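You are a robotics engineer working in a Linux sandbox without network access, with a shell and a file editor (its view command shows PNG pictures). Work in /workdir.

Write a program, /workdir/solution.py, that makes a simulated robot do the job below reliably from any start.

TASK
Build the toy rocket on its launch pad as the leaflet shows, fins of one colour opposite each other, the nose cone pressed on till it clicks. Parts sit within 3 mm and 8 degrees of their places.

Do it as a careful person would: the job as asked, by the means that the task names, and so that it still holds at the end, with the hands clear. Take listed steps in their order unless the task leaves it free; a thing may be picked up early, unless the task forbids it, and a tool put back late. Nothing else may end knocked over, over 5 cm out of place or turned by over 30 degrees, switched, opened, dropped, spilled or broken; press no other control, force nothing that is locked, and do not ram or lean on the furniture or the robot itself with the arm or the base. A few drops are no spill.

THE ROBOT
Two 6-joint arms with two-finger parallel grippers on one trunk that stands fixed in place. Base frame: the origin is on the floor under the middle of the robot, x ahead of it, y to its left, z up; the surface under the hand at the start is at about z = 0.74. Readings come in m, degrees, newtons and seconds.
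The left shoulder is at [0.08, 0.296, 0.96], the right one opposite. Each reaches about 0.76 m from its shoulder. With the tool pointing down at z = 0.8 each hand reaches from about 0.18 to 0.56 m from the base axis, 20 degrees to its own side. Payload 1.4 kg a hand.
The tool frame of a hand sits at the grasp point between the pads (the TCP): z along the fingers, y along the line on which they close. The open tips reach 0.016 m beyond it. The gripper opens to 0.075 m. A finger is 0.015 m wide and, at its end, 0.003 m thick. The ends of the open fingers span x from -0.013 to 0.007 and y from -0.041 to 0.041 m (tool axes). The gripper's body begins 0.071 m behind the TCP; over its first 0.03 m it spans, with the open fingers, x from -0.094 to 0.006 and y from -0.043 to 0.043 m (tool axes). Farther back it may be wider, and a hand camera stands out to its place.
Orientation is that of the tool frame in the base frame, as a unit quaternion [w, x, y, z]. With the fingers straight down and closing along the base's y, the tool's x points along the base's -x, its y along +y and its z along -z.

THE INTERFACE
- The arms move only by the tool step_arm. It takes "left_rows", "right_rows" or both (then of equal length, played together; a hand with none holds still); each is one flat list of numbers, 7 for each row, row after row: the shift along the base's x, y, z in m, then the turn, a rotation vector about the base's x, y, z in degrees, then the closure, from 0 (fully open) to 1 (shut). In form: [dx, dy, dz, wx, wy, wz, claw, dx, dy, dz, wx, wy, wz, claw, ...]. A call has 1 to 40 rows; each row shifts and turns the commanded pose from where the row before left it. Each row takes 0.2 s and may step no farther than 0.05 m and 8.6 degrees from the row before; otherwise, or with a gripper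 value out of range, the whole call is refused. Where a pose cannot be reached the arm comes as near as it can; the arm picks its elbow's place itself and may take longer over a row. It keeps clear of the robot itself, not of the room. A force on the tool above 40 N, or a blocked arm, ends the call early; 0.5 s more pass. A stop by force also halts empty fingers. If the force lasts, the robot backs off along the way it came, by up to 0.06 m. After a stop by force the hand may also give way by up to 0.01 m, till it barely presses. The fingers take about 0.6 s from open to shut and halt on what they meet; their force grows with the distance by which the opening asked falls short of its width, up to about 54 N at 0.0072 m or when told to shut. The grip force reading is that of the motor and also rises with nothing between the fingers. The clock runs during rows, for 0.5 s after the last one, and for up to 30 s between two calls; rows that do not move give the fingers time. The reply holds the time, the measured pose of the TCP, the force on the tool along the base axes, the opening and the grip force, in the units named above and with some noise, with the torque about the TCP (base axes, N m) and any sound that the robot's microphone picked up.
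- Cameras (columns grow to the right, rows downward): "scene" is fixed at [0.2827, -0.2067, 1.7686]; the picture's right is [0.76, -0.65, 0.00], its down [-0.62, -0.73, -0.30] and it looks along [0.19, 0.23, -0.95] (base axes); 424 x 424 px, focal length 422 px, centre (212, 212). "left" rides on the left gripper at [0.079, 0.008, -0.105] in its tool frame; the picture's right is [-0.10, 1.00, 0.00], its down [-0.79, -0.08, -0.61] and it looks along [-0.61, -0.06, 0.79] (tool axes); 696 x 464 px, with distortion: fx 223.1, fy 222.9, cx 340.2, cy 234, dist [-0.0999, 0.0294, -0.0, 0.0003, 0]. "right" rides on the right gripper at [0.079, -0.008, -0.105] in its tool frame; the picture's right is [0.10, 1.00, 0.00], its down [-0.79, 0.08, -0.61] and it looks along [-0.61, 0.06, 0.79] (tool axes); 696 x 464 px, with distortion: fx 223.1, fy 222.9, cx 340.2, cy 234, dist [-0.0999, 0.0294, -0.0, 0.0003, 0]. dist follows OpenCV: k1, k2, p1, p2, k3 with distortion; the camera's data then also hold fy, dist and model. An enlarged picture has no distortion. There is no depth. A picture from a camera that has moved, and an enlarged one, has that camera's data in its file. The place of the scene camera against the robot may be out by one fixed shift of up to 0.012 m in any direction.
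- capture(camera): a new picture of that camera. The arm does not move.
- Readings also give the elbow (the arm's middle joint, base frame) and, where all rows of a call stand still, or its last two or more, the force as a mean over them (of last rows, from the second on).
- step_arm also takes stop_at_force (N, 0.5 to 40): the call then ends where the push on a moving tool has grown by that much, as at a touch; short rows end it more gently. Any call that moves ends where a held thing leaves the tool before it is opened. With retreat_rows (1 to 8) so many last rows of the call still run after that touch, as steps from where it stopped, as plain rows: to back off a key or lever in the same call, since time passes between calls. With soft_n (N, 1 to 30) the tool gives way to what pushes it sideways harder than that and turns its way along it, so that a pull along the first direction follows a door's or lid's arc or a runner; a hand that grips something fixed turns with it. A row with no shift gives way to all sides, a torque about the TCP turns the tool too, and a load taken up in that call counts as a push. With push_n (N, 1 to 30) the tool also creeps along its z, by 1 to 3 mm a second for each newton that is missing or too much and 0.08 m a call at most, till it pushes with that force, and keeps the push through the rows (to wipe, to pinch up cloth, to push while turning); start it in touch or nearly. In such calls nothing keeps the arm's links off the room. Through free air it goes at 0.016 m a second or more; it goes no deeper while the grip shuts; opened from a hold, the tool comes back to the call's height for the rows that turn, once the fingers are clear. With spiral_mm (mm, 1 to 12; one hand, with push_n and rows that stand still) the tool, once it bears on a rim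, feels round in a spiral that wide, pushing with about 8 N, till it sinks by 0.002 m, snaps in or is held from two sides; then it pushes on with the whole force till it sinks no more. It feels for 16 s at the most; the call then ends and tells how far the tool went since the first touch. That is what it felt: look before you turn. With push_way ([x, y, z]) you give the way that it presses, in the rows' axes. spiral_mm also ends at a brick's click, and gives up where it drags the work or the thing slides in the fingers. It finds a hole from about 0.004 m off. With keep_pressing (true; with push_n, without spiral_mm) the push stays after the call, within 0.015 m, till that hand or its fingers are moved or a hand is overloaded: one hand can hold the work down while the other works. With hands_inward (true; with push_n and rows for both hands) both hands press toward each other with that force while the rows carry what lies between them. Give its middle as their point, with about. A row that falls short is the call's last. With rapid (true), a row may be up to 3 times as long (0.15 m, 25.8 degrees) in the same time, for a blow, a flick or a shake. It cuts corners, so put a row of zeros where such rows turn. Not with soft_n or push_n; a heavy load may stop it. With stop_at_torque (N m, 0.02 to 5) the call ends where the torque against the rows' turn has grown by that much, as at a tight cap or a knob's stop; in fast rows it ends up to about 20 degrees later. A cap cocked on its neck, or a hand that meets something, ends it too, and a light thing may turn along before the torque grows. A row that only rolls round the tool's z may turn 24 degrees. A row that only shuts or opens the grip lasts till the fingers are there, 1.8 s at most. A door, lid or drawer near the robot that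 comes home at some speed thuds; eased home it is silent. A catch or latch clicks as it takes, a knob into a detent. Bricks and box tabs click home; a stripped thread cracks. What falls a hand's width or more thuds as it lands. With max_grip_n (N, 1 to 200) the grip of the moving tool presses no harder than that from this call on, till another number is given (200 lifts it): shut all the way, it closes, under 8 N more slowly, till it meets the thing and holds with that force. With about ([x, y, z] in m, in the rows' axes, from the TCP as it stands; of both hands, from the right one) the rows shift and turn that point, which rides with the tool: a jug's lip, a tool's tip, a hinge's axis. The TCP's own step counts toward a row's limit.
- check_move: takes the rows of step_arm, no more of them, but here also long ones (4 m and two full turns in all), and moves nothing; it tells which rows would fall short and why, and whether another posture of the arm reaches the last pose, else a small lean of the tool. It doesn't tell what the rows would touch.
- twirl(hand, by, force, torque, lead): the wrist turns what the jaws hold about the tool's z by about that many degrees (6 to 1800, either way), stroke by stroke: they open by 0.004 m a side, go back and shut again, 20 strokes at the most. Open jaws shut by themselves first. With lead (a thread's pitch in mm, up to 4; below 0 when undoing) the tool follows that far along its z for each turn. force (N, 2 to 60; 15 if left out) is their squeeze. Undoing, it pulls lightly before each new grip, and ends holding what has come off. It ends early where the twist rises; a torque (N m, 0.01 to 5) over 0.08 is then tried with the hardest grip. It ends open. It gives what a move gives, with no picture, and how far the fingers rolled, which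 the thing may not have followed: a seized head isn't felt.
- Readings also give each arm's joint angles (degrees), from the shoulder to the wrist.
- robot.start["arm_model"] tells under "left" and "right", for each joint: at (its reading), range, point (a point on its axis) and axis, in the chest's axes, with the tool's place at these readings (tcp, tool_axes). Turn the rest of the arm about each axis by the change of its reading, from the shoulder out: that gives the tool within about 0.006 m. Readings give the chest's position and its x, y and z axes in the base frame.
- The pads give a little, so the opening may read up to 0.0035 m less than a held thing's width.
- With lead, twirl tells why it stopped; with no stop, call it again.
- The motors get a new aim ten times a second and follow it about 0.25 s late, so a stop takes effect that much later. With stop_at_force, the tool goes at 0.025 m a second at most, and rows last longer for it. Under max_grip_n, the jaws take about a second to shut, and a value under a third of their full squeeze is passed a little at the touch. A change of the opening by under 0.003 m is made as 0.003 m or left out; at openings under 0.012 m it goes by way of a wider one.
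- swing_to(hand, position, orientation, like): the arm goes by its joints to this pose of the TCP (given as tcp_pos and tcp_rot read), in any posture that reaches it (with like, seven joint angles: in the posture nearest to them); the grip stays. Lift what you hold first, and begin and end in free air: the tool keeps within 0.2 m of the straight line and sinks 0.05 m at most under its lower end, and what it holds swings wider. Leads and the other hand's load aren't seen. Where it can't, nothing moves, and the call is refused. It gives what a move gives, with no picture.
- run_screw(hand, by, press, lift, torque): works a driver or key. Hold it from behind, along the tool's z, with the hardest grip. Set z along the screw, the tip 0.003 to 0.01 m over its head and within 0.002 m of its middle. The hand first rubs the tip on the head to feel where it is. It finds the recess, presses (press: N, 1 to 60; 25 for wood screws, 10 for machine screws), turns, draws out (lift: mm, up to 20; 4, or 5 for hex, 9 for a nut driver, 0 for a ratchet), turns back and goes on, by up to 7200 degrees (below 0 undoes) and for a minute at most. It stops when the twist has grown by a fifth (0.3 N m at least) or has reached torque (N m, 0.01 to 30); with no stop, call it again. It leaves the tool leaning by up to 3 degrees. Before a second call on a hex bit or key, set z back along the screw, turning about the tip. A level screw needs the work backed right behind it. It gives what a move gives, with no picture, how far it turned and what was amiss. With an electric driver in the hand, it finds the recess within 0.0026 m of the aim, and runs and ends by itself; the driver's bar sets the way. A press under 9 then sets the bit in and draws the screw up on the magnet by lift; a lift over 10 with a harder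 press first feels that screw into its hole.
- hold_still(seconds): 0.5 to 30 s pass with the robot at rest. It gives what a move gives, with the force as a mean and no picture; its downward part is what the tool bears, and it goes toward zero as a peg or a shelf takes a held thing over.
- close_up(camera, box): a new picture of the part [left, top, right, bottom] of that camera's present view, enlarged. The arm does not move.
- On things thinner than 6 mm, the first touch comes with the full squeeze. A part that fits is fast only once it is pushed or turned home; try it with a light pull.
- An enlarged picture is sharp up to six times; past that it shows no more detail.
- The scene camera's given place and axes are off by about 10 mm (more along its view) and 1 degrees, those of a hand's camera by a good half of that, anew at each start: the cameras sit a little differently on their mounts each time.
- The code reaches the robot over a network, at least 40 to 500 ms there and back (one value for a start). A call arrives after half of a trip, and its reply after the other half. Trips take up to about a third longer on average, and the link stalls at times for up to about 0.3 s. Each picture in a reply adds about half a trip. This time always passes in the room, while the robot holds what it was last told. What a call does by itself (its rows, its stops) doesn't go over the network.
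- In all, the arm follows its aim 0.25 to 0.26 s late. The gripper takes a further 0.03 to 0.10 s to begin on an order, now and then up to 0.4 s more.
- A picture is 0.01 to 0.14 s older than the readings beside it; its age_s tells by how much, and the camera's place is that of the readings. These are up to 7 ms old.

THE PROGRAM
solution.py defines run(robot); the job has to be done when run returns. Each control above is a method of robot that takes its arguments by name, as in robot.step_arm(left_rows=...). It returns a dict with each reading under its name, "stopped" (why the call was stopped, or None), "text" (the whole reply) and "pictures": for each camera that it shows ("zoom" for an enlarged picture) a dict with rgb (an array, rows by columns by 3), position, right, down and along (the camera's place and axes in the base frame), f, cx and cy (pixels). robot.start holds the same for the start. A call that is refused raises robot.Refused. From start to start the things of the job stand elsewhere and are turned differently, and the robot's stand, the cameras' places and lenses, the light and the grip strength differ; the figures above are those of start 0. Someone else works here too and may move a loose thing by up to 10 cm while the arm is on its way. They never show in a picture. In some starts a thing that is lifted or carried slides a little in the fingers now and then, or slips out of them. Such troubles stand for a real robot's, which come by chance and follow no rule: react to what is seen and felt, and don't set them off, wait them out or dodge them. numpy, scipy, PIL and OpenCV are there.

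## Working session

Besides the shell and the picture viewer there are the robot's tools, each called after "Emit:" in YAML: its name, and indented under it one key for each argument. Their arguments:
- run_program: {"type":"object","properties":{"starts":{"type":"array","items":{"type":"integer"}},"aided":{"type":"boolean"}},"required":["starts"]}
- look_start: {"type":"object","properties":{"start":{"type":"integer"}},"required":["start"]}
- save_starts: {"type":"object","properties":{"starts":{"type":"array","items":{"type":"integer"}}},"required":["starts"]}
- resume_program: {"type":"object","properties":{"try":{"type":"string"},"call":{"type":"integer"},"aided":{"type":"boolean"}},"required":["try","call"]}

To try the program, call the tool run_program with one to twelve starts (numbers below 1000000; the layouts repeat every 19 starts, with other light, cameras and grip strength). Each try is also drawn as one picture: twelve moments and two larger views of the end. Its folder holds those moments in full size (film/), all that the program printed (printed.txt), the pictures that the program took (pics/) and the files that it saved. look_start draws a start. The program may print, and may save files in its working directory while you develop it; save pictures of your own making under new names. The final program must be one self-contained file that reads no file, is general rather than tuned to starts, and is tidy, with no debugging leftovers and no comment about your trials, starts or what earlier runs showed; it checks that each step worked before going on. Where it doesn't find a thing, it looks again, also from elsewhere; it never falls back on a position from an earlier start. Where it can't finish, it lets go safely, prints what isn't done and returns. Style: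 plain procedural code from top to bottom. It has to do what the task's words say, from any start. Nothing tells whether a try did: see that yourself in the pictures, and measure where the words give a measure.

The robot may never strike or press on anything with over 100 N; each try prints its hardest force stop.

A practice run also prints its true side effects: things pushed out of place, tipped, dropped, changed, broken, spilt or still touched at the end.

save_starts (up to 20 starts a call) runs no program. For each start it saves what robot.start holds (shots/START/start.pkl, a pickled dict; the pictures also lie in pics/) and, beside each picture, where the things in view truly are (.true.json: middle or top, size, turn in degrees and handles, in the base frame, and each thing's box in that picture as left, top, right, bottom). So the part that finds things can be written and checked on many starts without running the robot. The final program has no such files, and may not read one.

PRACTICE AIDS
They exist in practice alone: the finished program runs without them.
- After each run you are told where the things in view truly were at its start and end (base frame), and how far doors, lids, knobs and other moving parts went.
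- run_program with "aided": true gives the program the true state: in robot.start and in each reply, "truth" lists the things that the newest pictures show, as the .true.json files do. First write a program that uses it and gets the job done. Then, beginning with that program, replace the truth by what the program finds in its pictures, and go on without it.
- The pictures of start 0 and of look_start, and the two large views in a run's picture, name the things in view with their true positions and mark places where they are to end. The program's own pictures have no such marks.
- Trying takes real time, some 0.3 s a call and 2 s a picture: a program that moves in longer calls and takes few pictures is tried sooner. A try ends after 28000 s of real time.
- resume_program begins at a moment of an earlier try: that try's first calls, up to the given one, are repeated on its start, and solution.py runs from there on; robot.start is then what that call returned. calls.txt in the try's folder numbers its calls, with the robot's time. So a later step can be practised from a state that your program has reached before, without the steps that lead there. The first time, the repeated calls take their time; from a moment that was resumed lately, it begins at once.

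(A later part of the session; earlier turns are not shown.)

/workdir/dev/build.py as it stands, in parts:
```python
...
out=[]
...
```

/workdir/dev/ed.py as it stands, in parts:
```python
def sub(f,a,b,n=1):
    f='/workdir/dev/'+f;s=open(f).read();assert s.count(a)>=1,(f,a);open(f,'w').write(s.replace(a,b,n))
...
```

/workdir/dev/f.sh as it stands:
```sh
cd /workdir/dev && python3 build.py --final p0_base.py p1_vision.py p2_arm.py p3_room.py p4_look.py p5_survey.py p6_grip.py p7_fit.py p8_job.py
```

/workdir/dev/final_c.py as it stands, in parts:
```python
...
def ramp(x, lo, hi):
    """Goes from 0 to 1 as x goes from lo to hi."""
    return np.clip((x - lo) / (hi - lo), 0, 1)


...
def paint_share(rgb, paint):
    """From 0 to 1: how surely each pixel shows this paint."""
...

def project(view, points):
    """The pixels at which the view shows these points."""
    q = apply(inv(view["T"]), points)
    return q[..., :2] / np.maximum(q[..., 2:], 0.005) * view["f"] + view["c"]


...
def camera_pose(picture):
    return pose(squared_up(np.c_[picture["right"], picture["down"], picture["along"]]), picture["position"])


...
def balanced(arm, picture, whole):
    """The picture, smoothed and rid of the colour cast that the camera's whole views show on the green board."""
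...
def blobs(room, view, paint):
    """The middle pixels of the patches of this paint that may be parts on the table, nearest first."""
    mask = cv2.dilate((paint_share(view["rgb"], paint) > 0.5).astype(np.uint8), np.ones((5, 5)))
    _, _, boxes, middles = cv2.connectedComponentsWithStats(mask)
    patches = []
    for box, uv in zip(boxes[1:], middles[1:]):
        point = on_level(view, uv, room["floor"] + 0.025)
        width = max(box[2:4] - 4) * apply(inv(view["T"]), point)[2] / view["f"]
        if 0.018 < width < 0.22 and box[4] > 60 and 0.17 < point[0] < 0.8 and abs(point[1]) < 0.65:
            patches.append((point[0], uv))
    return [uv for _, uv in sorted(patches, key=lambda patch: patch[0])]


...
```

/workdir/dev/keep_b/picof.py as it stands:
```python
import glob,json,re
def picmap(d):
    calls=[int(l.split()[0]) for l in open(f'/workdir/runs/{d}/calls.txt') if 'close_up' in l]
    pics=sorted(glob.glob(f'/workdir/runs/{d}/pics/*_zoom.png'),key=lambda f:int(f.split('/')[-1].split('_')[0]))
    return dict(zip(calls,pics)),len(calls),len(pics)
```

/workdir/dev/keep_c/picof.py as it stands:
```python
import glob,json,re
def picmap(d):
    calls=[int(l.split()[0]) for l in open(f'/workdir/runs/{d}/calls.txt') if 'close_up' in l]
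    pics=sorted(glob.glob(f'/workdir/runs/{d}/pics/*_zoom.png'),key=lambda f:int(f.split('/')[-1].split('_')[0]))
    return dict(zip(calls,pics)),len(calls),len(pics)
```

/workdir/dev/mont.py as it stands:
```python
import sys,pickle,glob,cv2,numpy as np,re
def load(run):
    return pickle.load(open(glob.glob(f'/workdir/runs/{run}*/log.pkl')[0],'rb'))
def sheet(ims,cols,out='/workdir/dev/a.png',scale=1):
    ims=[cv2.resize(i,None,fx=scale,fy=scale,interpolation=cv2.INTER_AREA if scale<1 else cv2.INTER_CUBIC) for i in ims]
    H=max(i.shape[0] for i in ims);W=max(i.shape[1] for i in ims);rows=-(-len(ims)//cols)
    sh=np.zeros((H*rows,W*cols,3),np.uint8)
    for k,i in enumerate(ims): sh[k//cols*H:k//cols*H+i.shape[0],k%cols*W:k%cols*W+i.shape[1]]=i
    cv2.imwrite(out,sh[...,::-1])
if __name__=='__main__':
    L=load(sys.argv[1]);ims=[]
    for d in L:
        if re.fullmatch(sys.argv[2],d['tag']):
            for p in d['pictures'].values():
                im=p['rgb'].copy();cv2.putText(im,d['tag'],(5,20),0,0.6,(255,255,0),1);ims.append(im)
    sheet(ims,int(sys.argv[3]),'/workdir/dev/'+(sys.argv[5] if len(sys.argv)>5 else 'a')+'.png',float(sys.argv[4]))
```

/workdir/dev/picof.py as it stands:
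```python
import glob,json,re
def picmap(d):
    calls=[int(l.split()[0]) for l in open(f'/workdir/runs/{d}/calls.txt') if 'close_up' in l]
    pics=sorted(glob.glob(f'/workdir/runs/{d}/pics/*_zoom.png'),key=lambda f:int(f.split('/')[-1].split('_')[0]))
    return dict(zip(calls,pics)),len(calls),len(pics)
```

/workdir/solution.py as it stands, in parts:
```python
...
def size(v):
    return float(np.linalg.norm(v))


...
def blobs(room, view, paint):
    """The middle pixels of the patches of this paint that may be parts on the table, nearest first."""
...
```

View /workdir/dev/a.png

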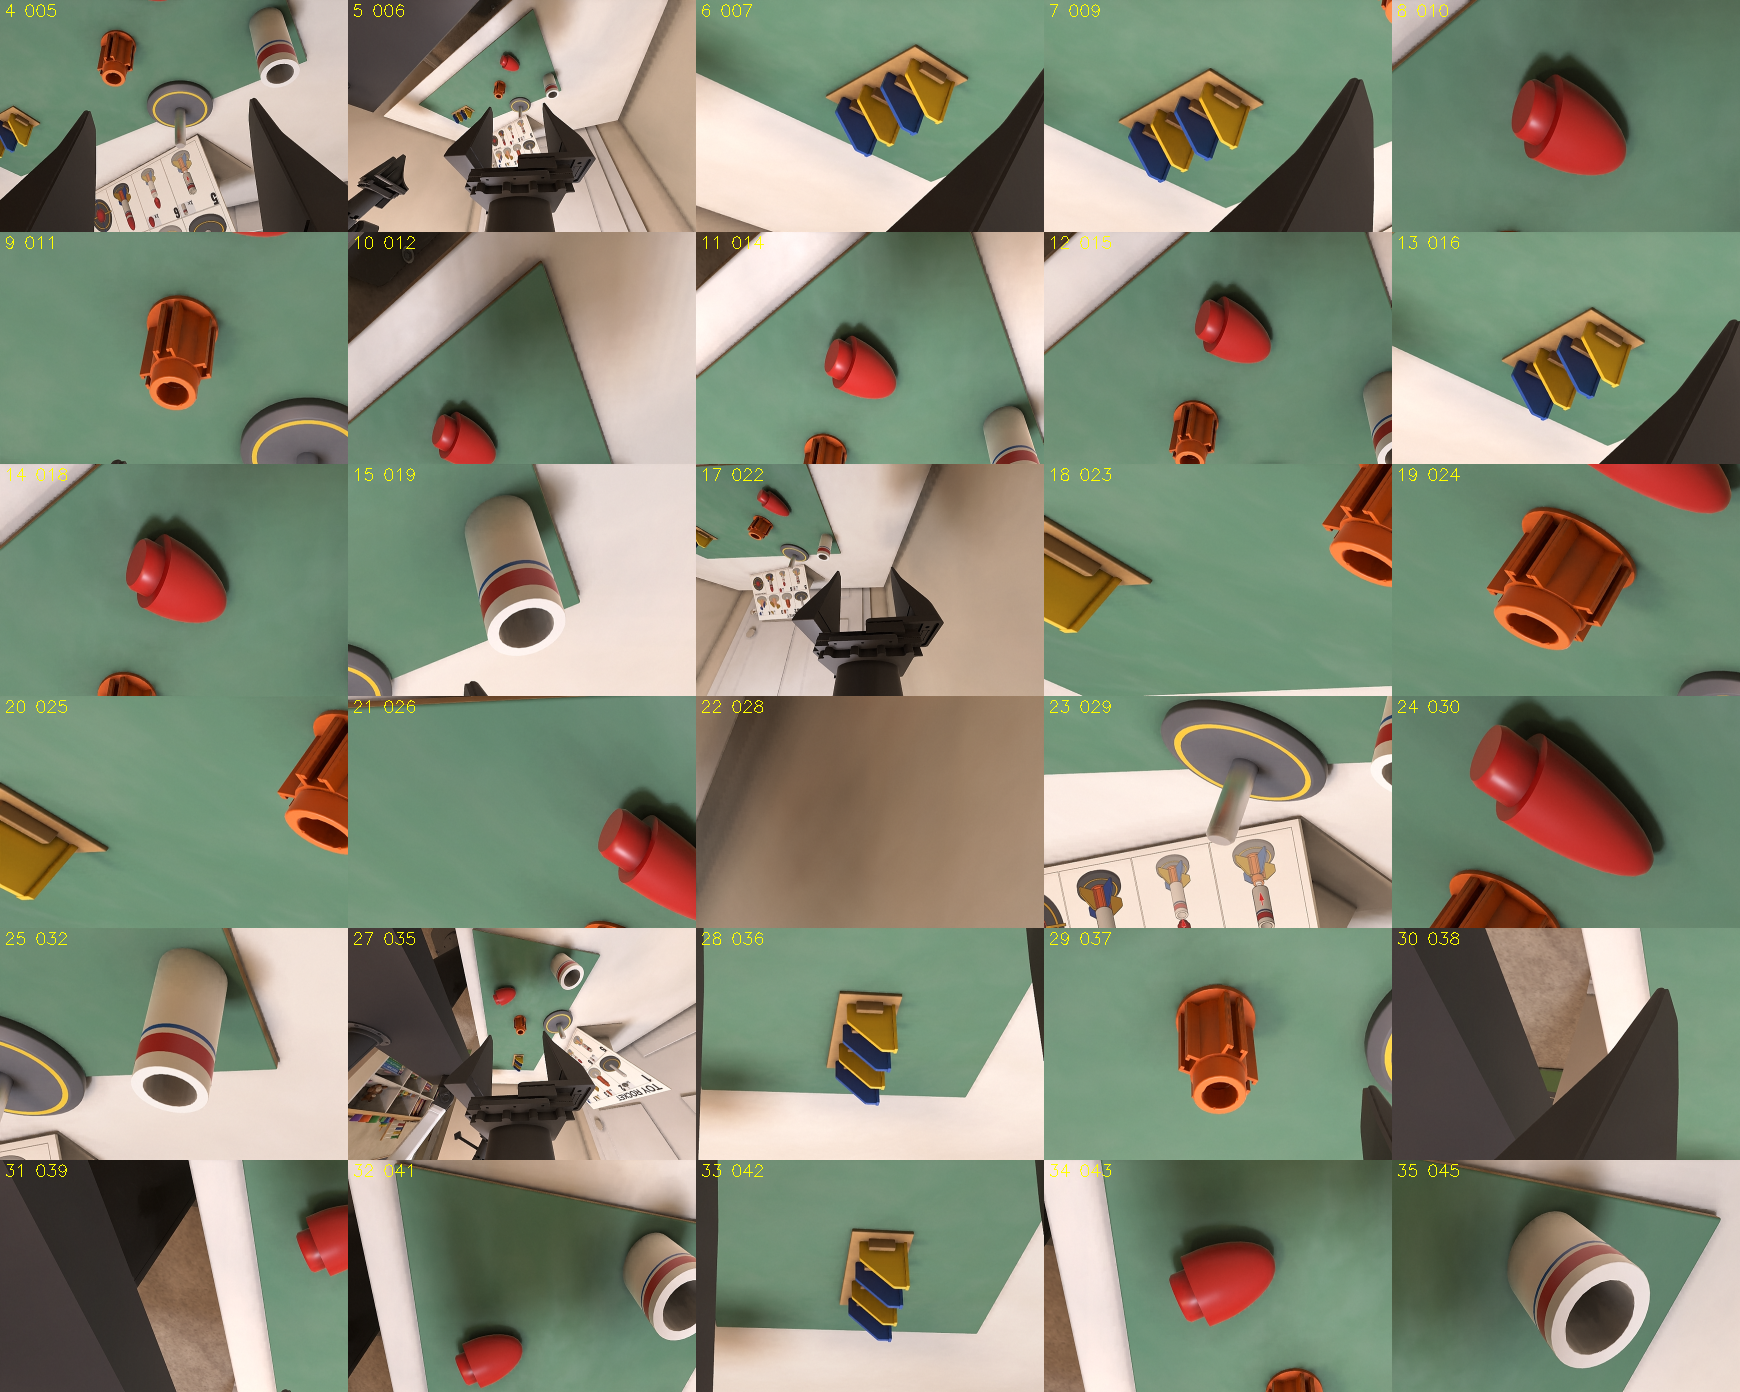

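```bash
cd /workdir/dev && cat > y1.py <<'E'
import sys;sys.path.insert(0,'/workdir');sys.dont_write_bytecode=True
import cv2,json,numpy as np,solution as S
from picof import picmap
from mont import sheet
m,_,_=picmap('045_start57014')
def wide(c):
    j=json.load(open(m[c][:-3]+'json'));return j['f']<260,j
ims=[];arm=dict(casts=[])
for c in list(m)[:90]:
    w,j=wide(c)
    if not w:continue
    raw=cv2.imread(m[c])[...,::-1].copy()
    rgb=S.balanced(arm,dict(rgb=raw),True)
    view=dict(T=S.camera_pose(j),f=j['f'],c=np.array([j['cx'],j['cy']]),rgb=rgb)
    uv=S.project(view,[0.525,0.037,0.763]);print(c,j['f'],uv.round(),arm['casts'][-1].round(2))
    u,v=uv.astype(int)
    if not(50<u<646 and 50<v<414):continue
    sh=S.paint_share(rgb,'yellow')
    crop=lambda a:cv2.resize(a[v-50:v+50,u-50:u+50],None,fx=3,fy=3,interpolation=cv2.INTER_NEAREST)
    a=crop(raw).copy();cv2.putText(a,str(c),(4,16),0,.6,(255,255,0),1)
    ims+=[a,crop(rgb).astype(np.uint8),np.repeat((crop(sh)*255).astype(np.uint8)[...,None],3,2)]
sheet(ims[:18],6)
E
python3 y1.py
```

```text
5 203.3 [344. 207.] [1.05 1.   0.99]
17 203.3 [189. 184.] [1.03 1.   0.99]
27 203.3 [421. 188.] [1.04 1.   1.  ]
39 203.3 [365. 216.] [0.99 1.   1.01]
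45 203.3 [507. 195.] [1. 1. 1.]
51 203.3 [264. 215.] [0.98 1.   1.  ]
62 203.3 [309. 142.] [1.03 1.   0.98]
66 203.3 [350. 288.] [1.05 1.   1.  ]
68 203.3 [331. 169.] [1.06 1.   1.  ]
71 203.3 [-105.   35.] [1.04 1.   0.98]
75 203.3 [408. 167.] [0.98 1.   1.  ]
79 203.3 [349. 304.] [1.   1.   1.02]
83 203.3 [359. 179.] [1. 1. 1.]
89 203.3 [838.  33.] [0.99 1.   1.  ]
99 203.3 [343. 196.] [1.05 1.   0.99]
107 203.3 [191. 186.] [1.04 1.   0.99]
117 203.3 [425. 185.] [1.05 1.   1.  ]
```

View /workdir/dev/a.png

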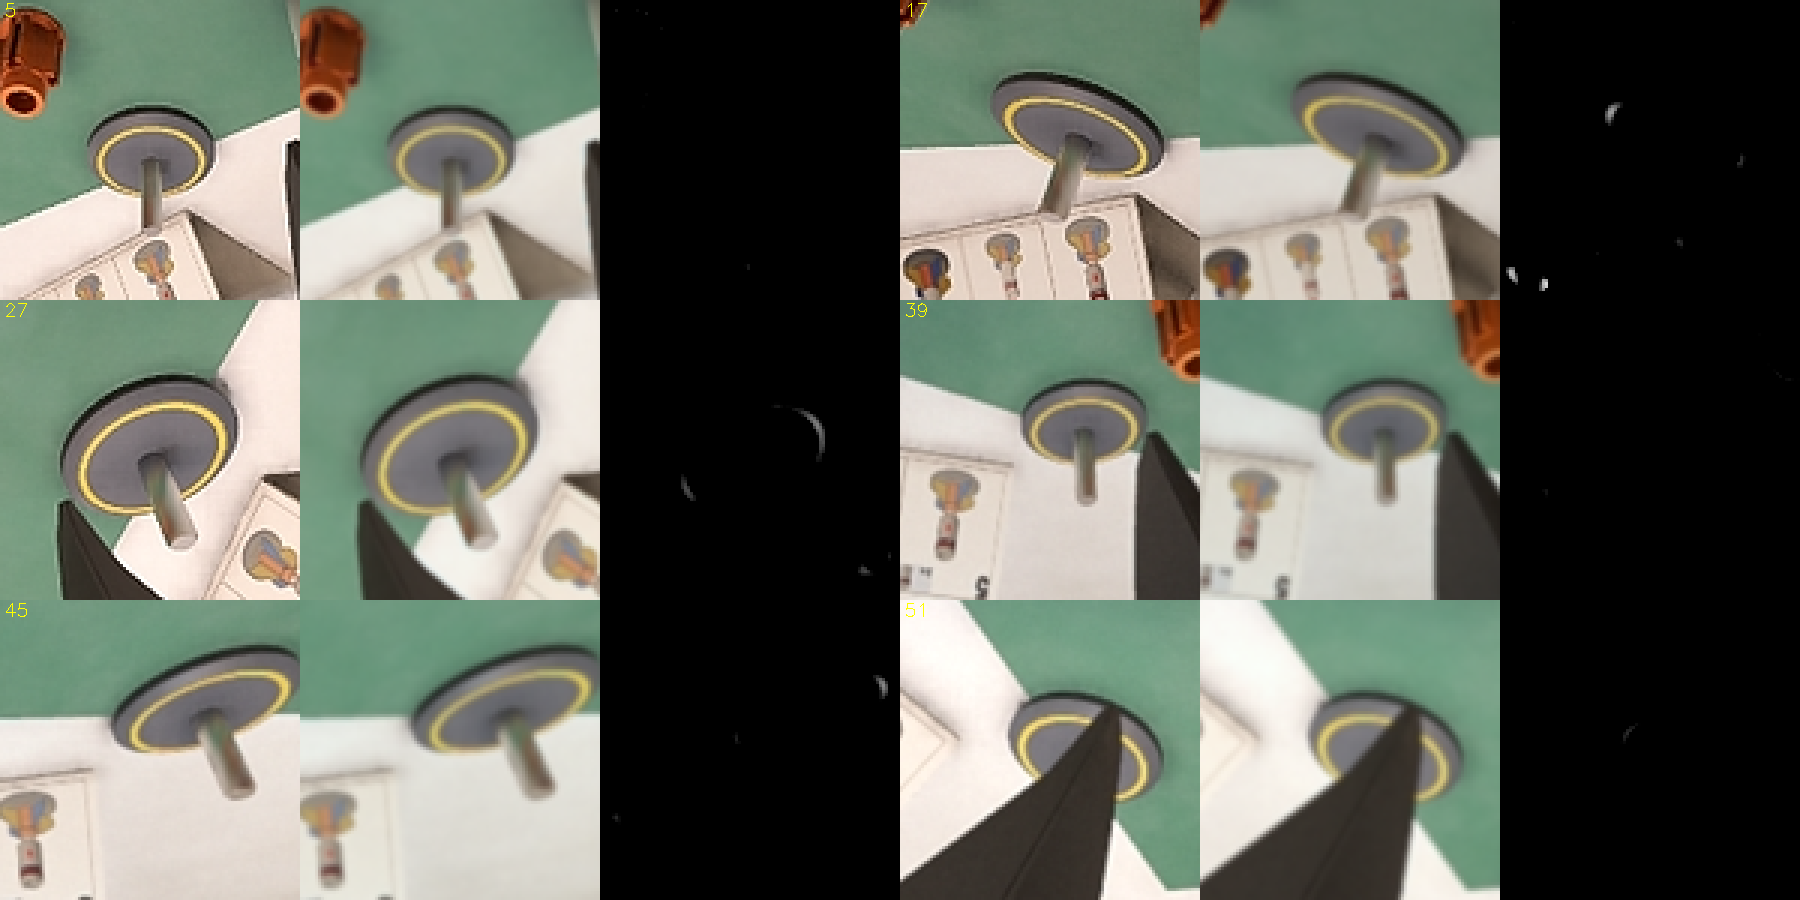

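```bash
cd /workdir && ls shots | tr '\n' ' '; echo; head -c 900 dev/truths.txt; echo; ls runs | wc -l; cat runs/045_start57014/printed.txt | head -3; ls runs/045_start57014/film; ls runs | sed 's/_start/ /' | awk '{a[$1]=a[$1]" "$2} END{for(k in a) print k":"a[k]}' | sort | tail -22
```

```text
0 1 10 1007 11 12 13 14 15 16 17 18 19 2 3 38 4 5 52314 6 7 700001 8 9 
0 L [0.3155, 0.2388, 1.003] R [0.2852, -0.4226, 0.9698] chest [0.0, -0.0, 0.9599] [ 0.2827 -0.2067  1.7686] 421.8
     launch pad [0.506, 0.139, 0.791] [0.112, 0.112, 0.085] -101.0 0 [0.749, 0.834]
     fin hub [0.334, 0.049, 0.782] [0.048, 0.048, 0.066] 176.0 0 [0.749, 0.815]
     yellow rocket fin [0.432, -0.074, 0.775] [0.044, 0.008, 0.045] 178.0 0 [0.753, 0.798]
     blue rocket fin [0.431, -0.11, 0.775] [0.044, 0.008, 0.045] 178.0 0 [0.753, 0.798]
     yellow rocket fin [0.43, -0.146, 0.775] [0.044, 0.008, 0.045] 178.0 0 [0.753, 0.798]
     blue rocket fin [0.428, -0.182, 0.775] [0.044, 0.008, 0.045] 178.0 0 [0.753, 0.798]
     rocket body tube [0.505, 0.363, 0.796] [0.043, 0.043, 0.095] -22.0 0 [0.749, 0.844]
     nose cone [0.331, 0.306, 0.769] [0.043, 0.043, 0.066] -128.0 103 [0.74, 0.797]
     green project board [0.426, 0.062, 0.744] [0.66, 0.3, 0.009] -92.0 0 [0.74, 0.749]
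   
167
Trouble: can't find the pad
Trouble: can't find the pad
Trouble: can't find the pad
00_0s.png
01_40s.png
02_78s.png
03_136s.png
04_196s.png
05_272s.png
06_339s.png
07_473s.png
08_653s.png
09_808s.png
10_944s.png
11_1094s.png
024: 7
025: 7
026: 0
027: 12 14 7
028: 114 115 116 117 119 120 122 123 125 129 130 131
029: 130
030: 210 213 216 217 219 220 221 222 223 224 225 227
031: 225 304 305 306 307 308 309 310 311 312 313 314
032: 225
033: 225
034: 225
035: 315 316 317 318
036: 5004 5005 5006 5007 5008 5009 5010 5011 5012 5013 5014 5015
037: 760000 760001 760002 760003 760004 760005 760006
038: 223 760000
039: 38000 38001 38002 38003 38004 38005 38006 38007 38008 38009 38010 38011
040: 38012 38013 38014 38015 38016 38017 38018
041: 38000 38004 38014
042: 11 15 4
043: 38004 38014
044: 57000 57001 57002 57003 57004 57005 57006 57007 57008
045: 57009 57010 57011 57012 57013 57014 57015 57016 57017 57018
```

```bash
cd /workdir && for s in $(ls shots | sort -n); do python3 - $s <<'E'
import sys,glob,json
s=sys.argv[1]
f=glob.glob(f'/workdir/shots/{s}/**/*scene*.true.json',recursive=True)
if f and int(s)%19 in (14,0):
    d=json.load(open(f[0])); d=d if isinstance(d,list) else d.get('things',d)
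    print(s,int(s)%19,[ (t['centre'] if 'centre' in t else t) for t in d if 'pad' in t['name']])
E
done
```

```text
0 0 [[0.506, 0.139, 0.791]]
14 14 [[0.525, 0.037, 0.791]]
19 0 [[0.506, 0.139, 0.791]]
38 0 [[0.506, 0.139, 0.791]]
1007 0 [[0.506, 0.139, 0.791]]
```

```bash
cd /workdir/dev && cat > y2.py <<'E'
import sys;sys.path.insert(0,'/workdir');sys.dont_write_bytecode=True
import cv2,json,glob,os,pickle,numpy as np,solution as S
from picof import picmap
def truth(l):
    f=glob.glob(f'/workdir/shots/{l}/**/*scene*.true.json',recursive=True)[0]
    d=json.load(open(f));return d if isinstance(d,list) else d['things']
data=[]
for d in sorted(os.listdir('/workdir/runs')):
    n=int(d[:3]);s=int(d.split('start')[1])
    if n not in (28,30,31,35,36,37,39,40,41,43,44,45):continue
    try:m,nc,npx=picmap(d)
    except Exception as e:print(d,e);continue
    if not m:print(d,'no pics');continue
    views=[];arms={}
    for c in list(m)[:70]:
        j=json.load(open(m[c][:-3]+'json'))
        if j['f']>260:continue
        side='left' if len(views)<3 else 'right'
        arm=arms.setdefault(side,dict(casts=[]))
        raw=cv2.imread(m[c])[...,::-1].copy()
        rgb=S.balanced(arm,dict(rgb=raw),True)
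        views.append(dict(T=S.camera_pose(j),f=j['f'],c=np.array([j['cx'],j['cy']]),file=m[c],call=c,cast=np.median(arm['casts'] or [np.ones(3)],axis=0)))
        if len(views)==6:break
    data.append((d,truth(s%19),views))
pickle.dump(data,open('/tmp/wides.pkl','wb'));print(len(data),sum(len(v) for _,_,v in data))
E
python3 y2.py
cat > y3.py <<'E'
import sys;sys.path.insert(0,'/workdir');sys.dont_write_bytecode=True
import cv2,pickle,numpy as np,solution as S
data=pickle.load(open('/tmp/wides.pkl','rb'))
room=dict(floor=0.749)
def load(v):
    raw=cv2.imread(v['file'])[...,::-1].copy()
    return dict(v,rgb=np.minimum(cv2.GaussianBlur(raw.astype(np.float32),(0,0),0.8)/v['cast'],255).astype(np.float32))
if __name__=='__main__':
  for name,paint,r in (('pad','yellow',.075),('hub','orange',.06),('tube','red',.1),('cone','red',.06),('holder','blue',.09),('holder','yellow',.09)):
    rows=[]
    for d,tr,views in data:
        c=np.array([t['centre'] for t in tr if name in t['name']][0]) if any(name in t['name'] for t in tr) else None
        if c is None:continue
        hits=''
        for v in views:
            v=load(v)
            uv=S.project(v,c);px=r*v['f']/S.size(c-v['T'][:3,3])*1.3
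            hits+='x' if any(S.size(b-uv)<px for b in S.blobs(room,v,paint)) else '.'
        rows.append((hits.count('x'),d,hits))
    print(name,paint,np.bincount([r[0] for r in rows],minlength=7),[r[1:] for r in sorted(rows)[:8] if r[0]<4])
E
python3 y3.py; grep -n 'sign=' ../solution.py; grep -n '"sign"' ../solution.py
```

```text
102 612
pad yellow [ 1 31 20 13 17 11  9] [('045_start57014', '......'), ('028_start115', '..x...'), ('028_start116', '.....x'), ('028_start119', '..x...'), ('028_start123', '..x...'), ('028_start131', '.....x'), ('030_start210', '..x...'), ('031_start305', '..x...')]
hub orange [ 0  0  0  0 11 50 41] []
tube red [ 0  8  3  3 43 30 15] [('028_start122', '.x....'), ('030_start217', '.x....'), ('031_start312', '.x....'), ('036_start5005', '.x....'), ('039_start38008', '.x....'), ('039_start38009', '.x....'), ('044_start57008', '.x....'), ('045_start57009', '.x....')]
cone red [ 0  0  0  2 27 28 45] [('030_start219', 'xx...x'), ('031_start314', 'xx.x..')]
holder blue [ 0  0  0  0  0 49 53] []
holder yellow [ 0  0  0  0  7 42 53] []
127:    shape = dict(paint=paint, sign=paint, folds=folds, round=folds == 0, rests=rests, leans=[], wobble=wobble,
235:    shape = new_shape("", 0, [rx(0)], 0.4, sign="yellow", mark=UP * 14.2 * MM)
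249:    shape = new_shape("", 0, [ry(0), ry(90), ry(180)], sign="red", mark=UP * np.mean(red) * MM,
263:    shape = new_shape("gloss", 0, [ry(0), ry(103)], 2, sign="red")
1177:    for paint in dict.fromkeys(things[name]["shape"]["sign"] for name in names):
1180:            wanted = [name for name in names if seen.get(name, 0) < SURE and things[name]["shape"]["sign"] == paint]
```

```bash
cd /workdir/dev && cat > y4.py <<'E'
from y3 import *
from multiprocessing import Pool
def mk(k,win):
    def f(v):
        plain=cv2.medianBlur(v['rgb'].astype(np.uint8),win).astype(np.float32)
        return dict(v,rgb=(v['rgb']+k*(v['rgb']-plain)).clip(0))
    return f
def blobs2(v,w,paint):
    share=np.maximum(S.paint_share(v['rgb'],paint),S.paint_share(w['rgb'],paint))
    old=S.paint_share;S.paint_share=lambda *a:share
    try:return S.blobs(room,v,paint)
    finally:S.paint_share=old
V={'none':mk(0,3),'1,7':mk(1,7),'2,7':mk(2,7),'3,7':mk(3,7),'2,9':mk(2,9),'3,9':mk(3,9)}
def one(e):
    d,tr,views=e;out={k:[] for k in V}
    c=np.array([t['centre'] for t in tr if 'pad' in t['name']][0])-[0,0,.028]
    for v in views:
        v=load(v);uv=S.project(v,c);px=.085*v['f']/S.size(c-v['T'][:3,3])
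        for k,f in V.items():
            B=blobs2(v,f(v),'yellow');hit=[i for i,b in enumerate(B) if S.size(b-uv)<px]
            out[k].append((hit[0] if hit else -1,len(B)-len(hit),len(hit)))
    return d,out
if __name__=='__main__':
    R=Pool(4).map(one,data)
    for k in V:
        A=np.array([o[k] for d,o in R])
        print(k,'seen',np.bincount((A[...,0]>=0).sum(1),minlength=7),'in first 4',np.bincount(((A[...,0]>=0)&(A[...,0]<4)).sum(1),minlength=7),'others',A[...,1].mean().round(2),'pieces',A[...,2][A[...,2]>0].mean().round(2),[d for (d,o),a in zip(R,A) if ((a[:,0]>=0)&(a[:,0]<4)).sum()<4][:6])
E
nproc; time python3 y4.py
```

```text
2
none seen [ 1 31 22 12 19  7 10] in first 4 [ 1 31 23 12 18  7 10] others 2.53 pieces 1.3 ['028_start114', '028_start115', '028_start116', '028_start119', '028_start120', '028_start123']
1,7 seen [ 0  3  4  9 10 22 54] in first 4 [ 0  4  6 17 16 30 29] others 3.7 pieces 1.23 ['028_start116', '028_start131', '030_start221', '030_start223', '031_start304', '031_start305']
2,7 seen [ 0  0  0  0  2 16 84] in first 4 [ 1  7  6 25 29 29  5] others 5.76 pieces 1.23 ['028_start115', '028_start117', '028_start119', '028_start120', '028_start131', '030_start210']
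3,7 seen [ 0  0  0  0  0 12 90] in first 4 [ 3  9 22 31 31  5  1] others 7.82 pieces 1.24 ['028_start115', '028_start116', '028_start117', '028_start119', '028_start120', '028_start123']
2,9 seen [ 0  0  0  0  0  9 93] in first 4 [ 0  5 11 23 36 21  6] others 6.75 pieces 1.32 ['028_start115', '028_start116', '028_start119', '028_start123', '030_start210', '030_start213']
3,9 seen [ 0  0  0  0  0  8 94] in first 4 [ 6 11 22 43 19  1  0] others 8.78 pieces 1.44 ['028_start114', '028_start115', '028_start116', '028_start117', '028_start119', '028_start120']
real	1m7.238s
user	2m6.377s
sys	0m2.364s
```

```bash
cd /workdir/dev && cat > y5.py <<'E'
from y3 import *
from mont import sheet
from multiprocessing import Pool
def ring(rgb,k,win,s1,lift):
    plain=cv2.medianBlur(rgb.astype(np.uint8),win).astype(np.float32)
    grey=S.ramp(np.ptp(plain,axis=2)/(plain.max(2)+1),s1+.05,s1-.05)*(rgb[...,1]>lift*plain[...,1])
    return S.paint_share((rgb+k*(rgb-plain)).clip(0),'yellow')*grey
def blobs2(v,share):
    old=S.paint_share;S.paint_share=lambda *a:share
    try:return S.blobs(room,v,'')
    finally:S.paint_share=old
V=[(2,9,.25,0),(2,9,.25,1.1),(3,9,.25,1.1),(3,11,.25,1.1),(3,13,.25,1.1),(3,11,.25,1.2),(3,11,.18,1.15),(4,11,.25,1.15)]
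def one(e):
    d,tr,views=e;out={k:[] for k in V}
    c=np.array([t['centre'] for t in tr if 'pad' in t['name']][0])-[0,0,.028]
    for v in views:
        v=load(v);uv=S.project(v,c);px=.085*v['f']/S.size(c-v['T'][:3,3])
        for k in V:
            B=blobs2(v,ring(v['rgb'],*k));hit=[i for i,b in enumerate(B) if S.size(b-uv)<px]
            out[k].append((hit[0] if hit else -1,len(B)-len(hit),len(hit)))
    return d,out
if __name__=='__main__':
    R=Pool(2).map(one,data)
    for k in V:
        A=np.array([o[k] for d,o in R])
        print(k,'seen',np.bincount((A[...,0]>=0).sum(1),minlength=7),'in first 4',np.bincount(((A[...,0]>=0)&(A[...,0]<4)).sum(1),minlength=7),'others',A[...,1].mean().round(2),'pieces',A[...,2][A[...,2]>0].mean().round(2),[d for (d,o),a in zip(R,A) if ((a[:,0]>=0)&(a[:,0]<4)).sum()<5][:6])
E
time python3 y5.py
```

```text
(2, 9, 0.25, 0) seen [ 0  0  0  2  6 28 66] in first 4 [ 0  0  0  2  7 27 66] others 0.81 pieces 1.52 ['028_start114', '028_start122', '028_start131', '031_start308', '036_start5005', '036_start5010']
(2, 9, 0.25, 1.1) seen [ 0  0  1  4  9 30 58] in first 4 [ 0  0  1  4  9 30 58] others 0.27 pieces 1.28 ['028_start114', '028_start116', '028_start122', '028_start130', '028_start131', '031_start308']
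(3, 9, 0.25, 1.1) seen [ 0  0  1  0 12 30 59] in first 4 [ 0  0  1  0 12 30 59] others 0.35 pieces 1.22 ['028_start122', '028_start123', '028_start130', '028_start131', '030_start219', '031_start308']
(3, 11, 0.25, 1.1) seen [ 0  0  0  0  1 18 83] in first 4 [ 0  0  0  0  1 18 83] others 0.36 pieces 1.14 ['028_start131']
(3, 13, 0.25, 1.1) seen [ 0  0  0  0  0 18 84] in first 4 [ 0  0  0  0  0 18 84] others 0.32 pieces 1.1 []
(3, 11, 0.25, 1.2) seen [ 0  0  0  0  1 21 80] in first 4 [ 0  0  0  0  1 21 80] others 0.3 pieces 1.12 ['028_start131']
(3, 11, 0.18, 1.15) seen [ 0  0  1  1 11 35 54] in first 4 [ 0  0  1  1 11 35 54] others 0.15 pieces 1.19 ['028_start114', '028_start116', '028_start119', '028_start122', '028_start131', '030_start217']
(4, 11, 0.25, 1.15) seen [ 0  0  0  0  1 20 81] in first 4 [ 0  0  0  0  1 20 81] others 0.35 pieces 1.12 ['028_start131']
real	3m11.531s
user	5m54.642s
sys	0m3.429s
```

```bash
cd /workdir/dev && cat ed.py && grep -n "def blobs" -B3 -A13 p*.py | head -30 && grep -n "def paint_share" p*.py && cat > /tmp/e.py <<'E'
from ed import *
sub('p1_vision.py','''def project(view, points):''','''def yellow_lines(rgb):
    """From 0 to 1: how surely each pixel shows a thin yellow line on grey. From afar, such a line is too pale
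    for its paint, so what sets it off from its ground is strengthened first."""
    ground = cv2.medianBlur(rgb.astype(np.uint8), 13).astype(np.float32)
    grey = ramp(np.ptp(ground, axis=2) / (ground.max(2) + 1), 0.3, 0.2)
    return grey * (rgb[..., 1] > 1.1 * ground[..., 1]) * paint_share((ground + 4 * (rgb - ground)).clip(0), "yellow")


def project(view, points):''')
sub('p4_look.py','''    mask = cv2.dilate((paint_share(view["rgb"], paint) > 0.5).astype(np.uint8), np.ones((5, 5)))
''','''    share = np.maximum(paint_share(view["rgb"], paint), yellow_lines(view["rgb"]) if paint == "yellow" else 0)
    mask = cv2.dilate((share > 0.5).astype(np.uint8), np.ones((5, 5)))
''')
E
PYTHONPATH=. python3 /tmp/e.py && sh f.sh && diff final_c.py ../solution.py; cat > y6.py <<'E'
from y3 import *
from multiprocessing import Pool
def one(e):
    d,tr,views=e;out=[]
    c=np.array([t['centre'] for t in tr if 'pad' in t['name']][0])-[0,0,.028]
    for v in views:
        v=load(v);uv=S.project(v,c);px=.085*v['f']/S.size(c-v['T'][:3,3])
        B=S.blobs(room,v,'yellow');hit=[i for i,b in enumerate(B) if S.size(b-uv)<px]
        out.append((hit[0] if hit else -1,len(B)-len(hit),len(hit)))
    return d,out
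if __name__=='__main__':
    R=Pool(2).map(one,data);A=np.array([o for d,o in R])
    print('seen',np.bincount((A[...,0]>=0).sum(1),minlength=7),'in first 4',np.bincount(((A[...,0]>=0)&(A[...,0]<4)).sum(1),minlength=7),'others',A[...,1].mean().round(2),'rank',np.bincount(A[...,0][A[...,0]>=0]))
    print(dict(R)['045_start57014'])
E
python3 y6.py
```

```text
def sub(f,a,b,n=1):
    f='/workdir/dev/'+f;s=open(f).read();assert s.count(a)>=1,(f,a);open(f,'w').write(s.replace(a,b,n))
def cut(f,a,b,new):
    f='/workdir/dev/'+f;s=open(f).read();i=s.index(a);j=s.index(b,i+1) if b else len(s);open(f,'w').write(s[:i]+new+s[j:])
p4_look.py-237-            yield shifted(T, on_level(view, uv, room["floor"] + mark[2] - foot_of(shape, T)) - mark)
p4_look.py-238-
p4_look.py-239-
p4_look.py:240:def blobs(room, view, paint):
p4_look.py-241-    """The middle pixels of the patches of this paint that may be parts on the table, nearest first."""
p4_look.py-242-    mask = cv2.dilate((paint_share(view["rgb"], paint) > 0.5).astype(np.uint8), np.ones((5, 5)))
p4_look.py-243-    _, _, boxes, middles = cv2.connectedComponentsWithStats(mask)
p4_look.py-244-    patches = []
p4_look.py-245-    for box, uv in zip(boxes[1:], middles[1:]):
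p4_look.py-246-        point = on_level(view, uv, room["floor"] + 0.025)
p4_look.py-247-        width = max(box[2:4] - 4) * apply(inv(view["T"]), point)[2] / view["f"]
p4_look.py-248-        if 0.018 < width < 0.22 and box[4] > 60 and 0.17 < point[0] < 0.8 and abs(point[1]) < 0.65:
p4_look.py-249-            patches.append((point[0], uv))
p4_look.py-250-    return [uv for _, uv in sorted(patches, key=lambda patch: patch[0])]
p4_look.py-251-
p4_look.py-252-
p4_look.py-253-def on_level(view, uv, height):
p1_vision.py:199:def paint_share(rgb, paint):
325a326,333
> def yellow_lines(rgb):
>     """From 0 to 1: how surely each pixel shows a thin yellow line on grey. From afar, such a line is too pale
>     for its paint, so what sets it off from its ground is strengthened first."""
>     ground = cv2.medianBlur(rgb.astype(np.uint8), 13).astype(np.float32)
>     grey = ramp(np.ptp(ground, axis=2) / (ground.max(2) + 1), 0.3, 0.2)
>     return grey * (rgb[..., 1] > 1.1 * ground[..., 1]) * paint_share((ground + 4 * (rgb - ground)).clip(0), "yellow")
> 
> 
1106c1114,1115
<     mask = cv2.dilate((paint_share(view["rgb"], paint) > 0.5).astype(np.uint8), np.ones((5, 5)))
---
>     share = np.maximum(paint_share(view["rgb"], paint), yellow_lines(view["rgb"]) if paint == "yellow" else 0)
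>     mask = cv2.dilate((share > 0.5).astype(np.uint8), np.ones((5, 5)))
seen [ 0  0  0  0  0 17 85] in first 4 [ 0  0  0  0  0 20 82] others 2.52 rank [ 11  65 467  49   3]
[(2, 2, 1), (1, 1, 1), (1, 1, 1), (2, 2, 1), (-1, 3, 0), (1, 3, 2)]
```

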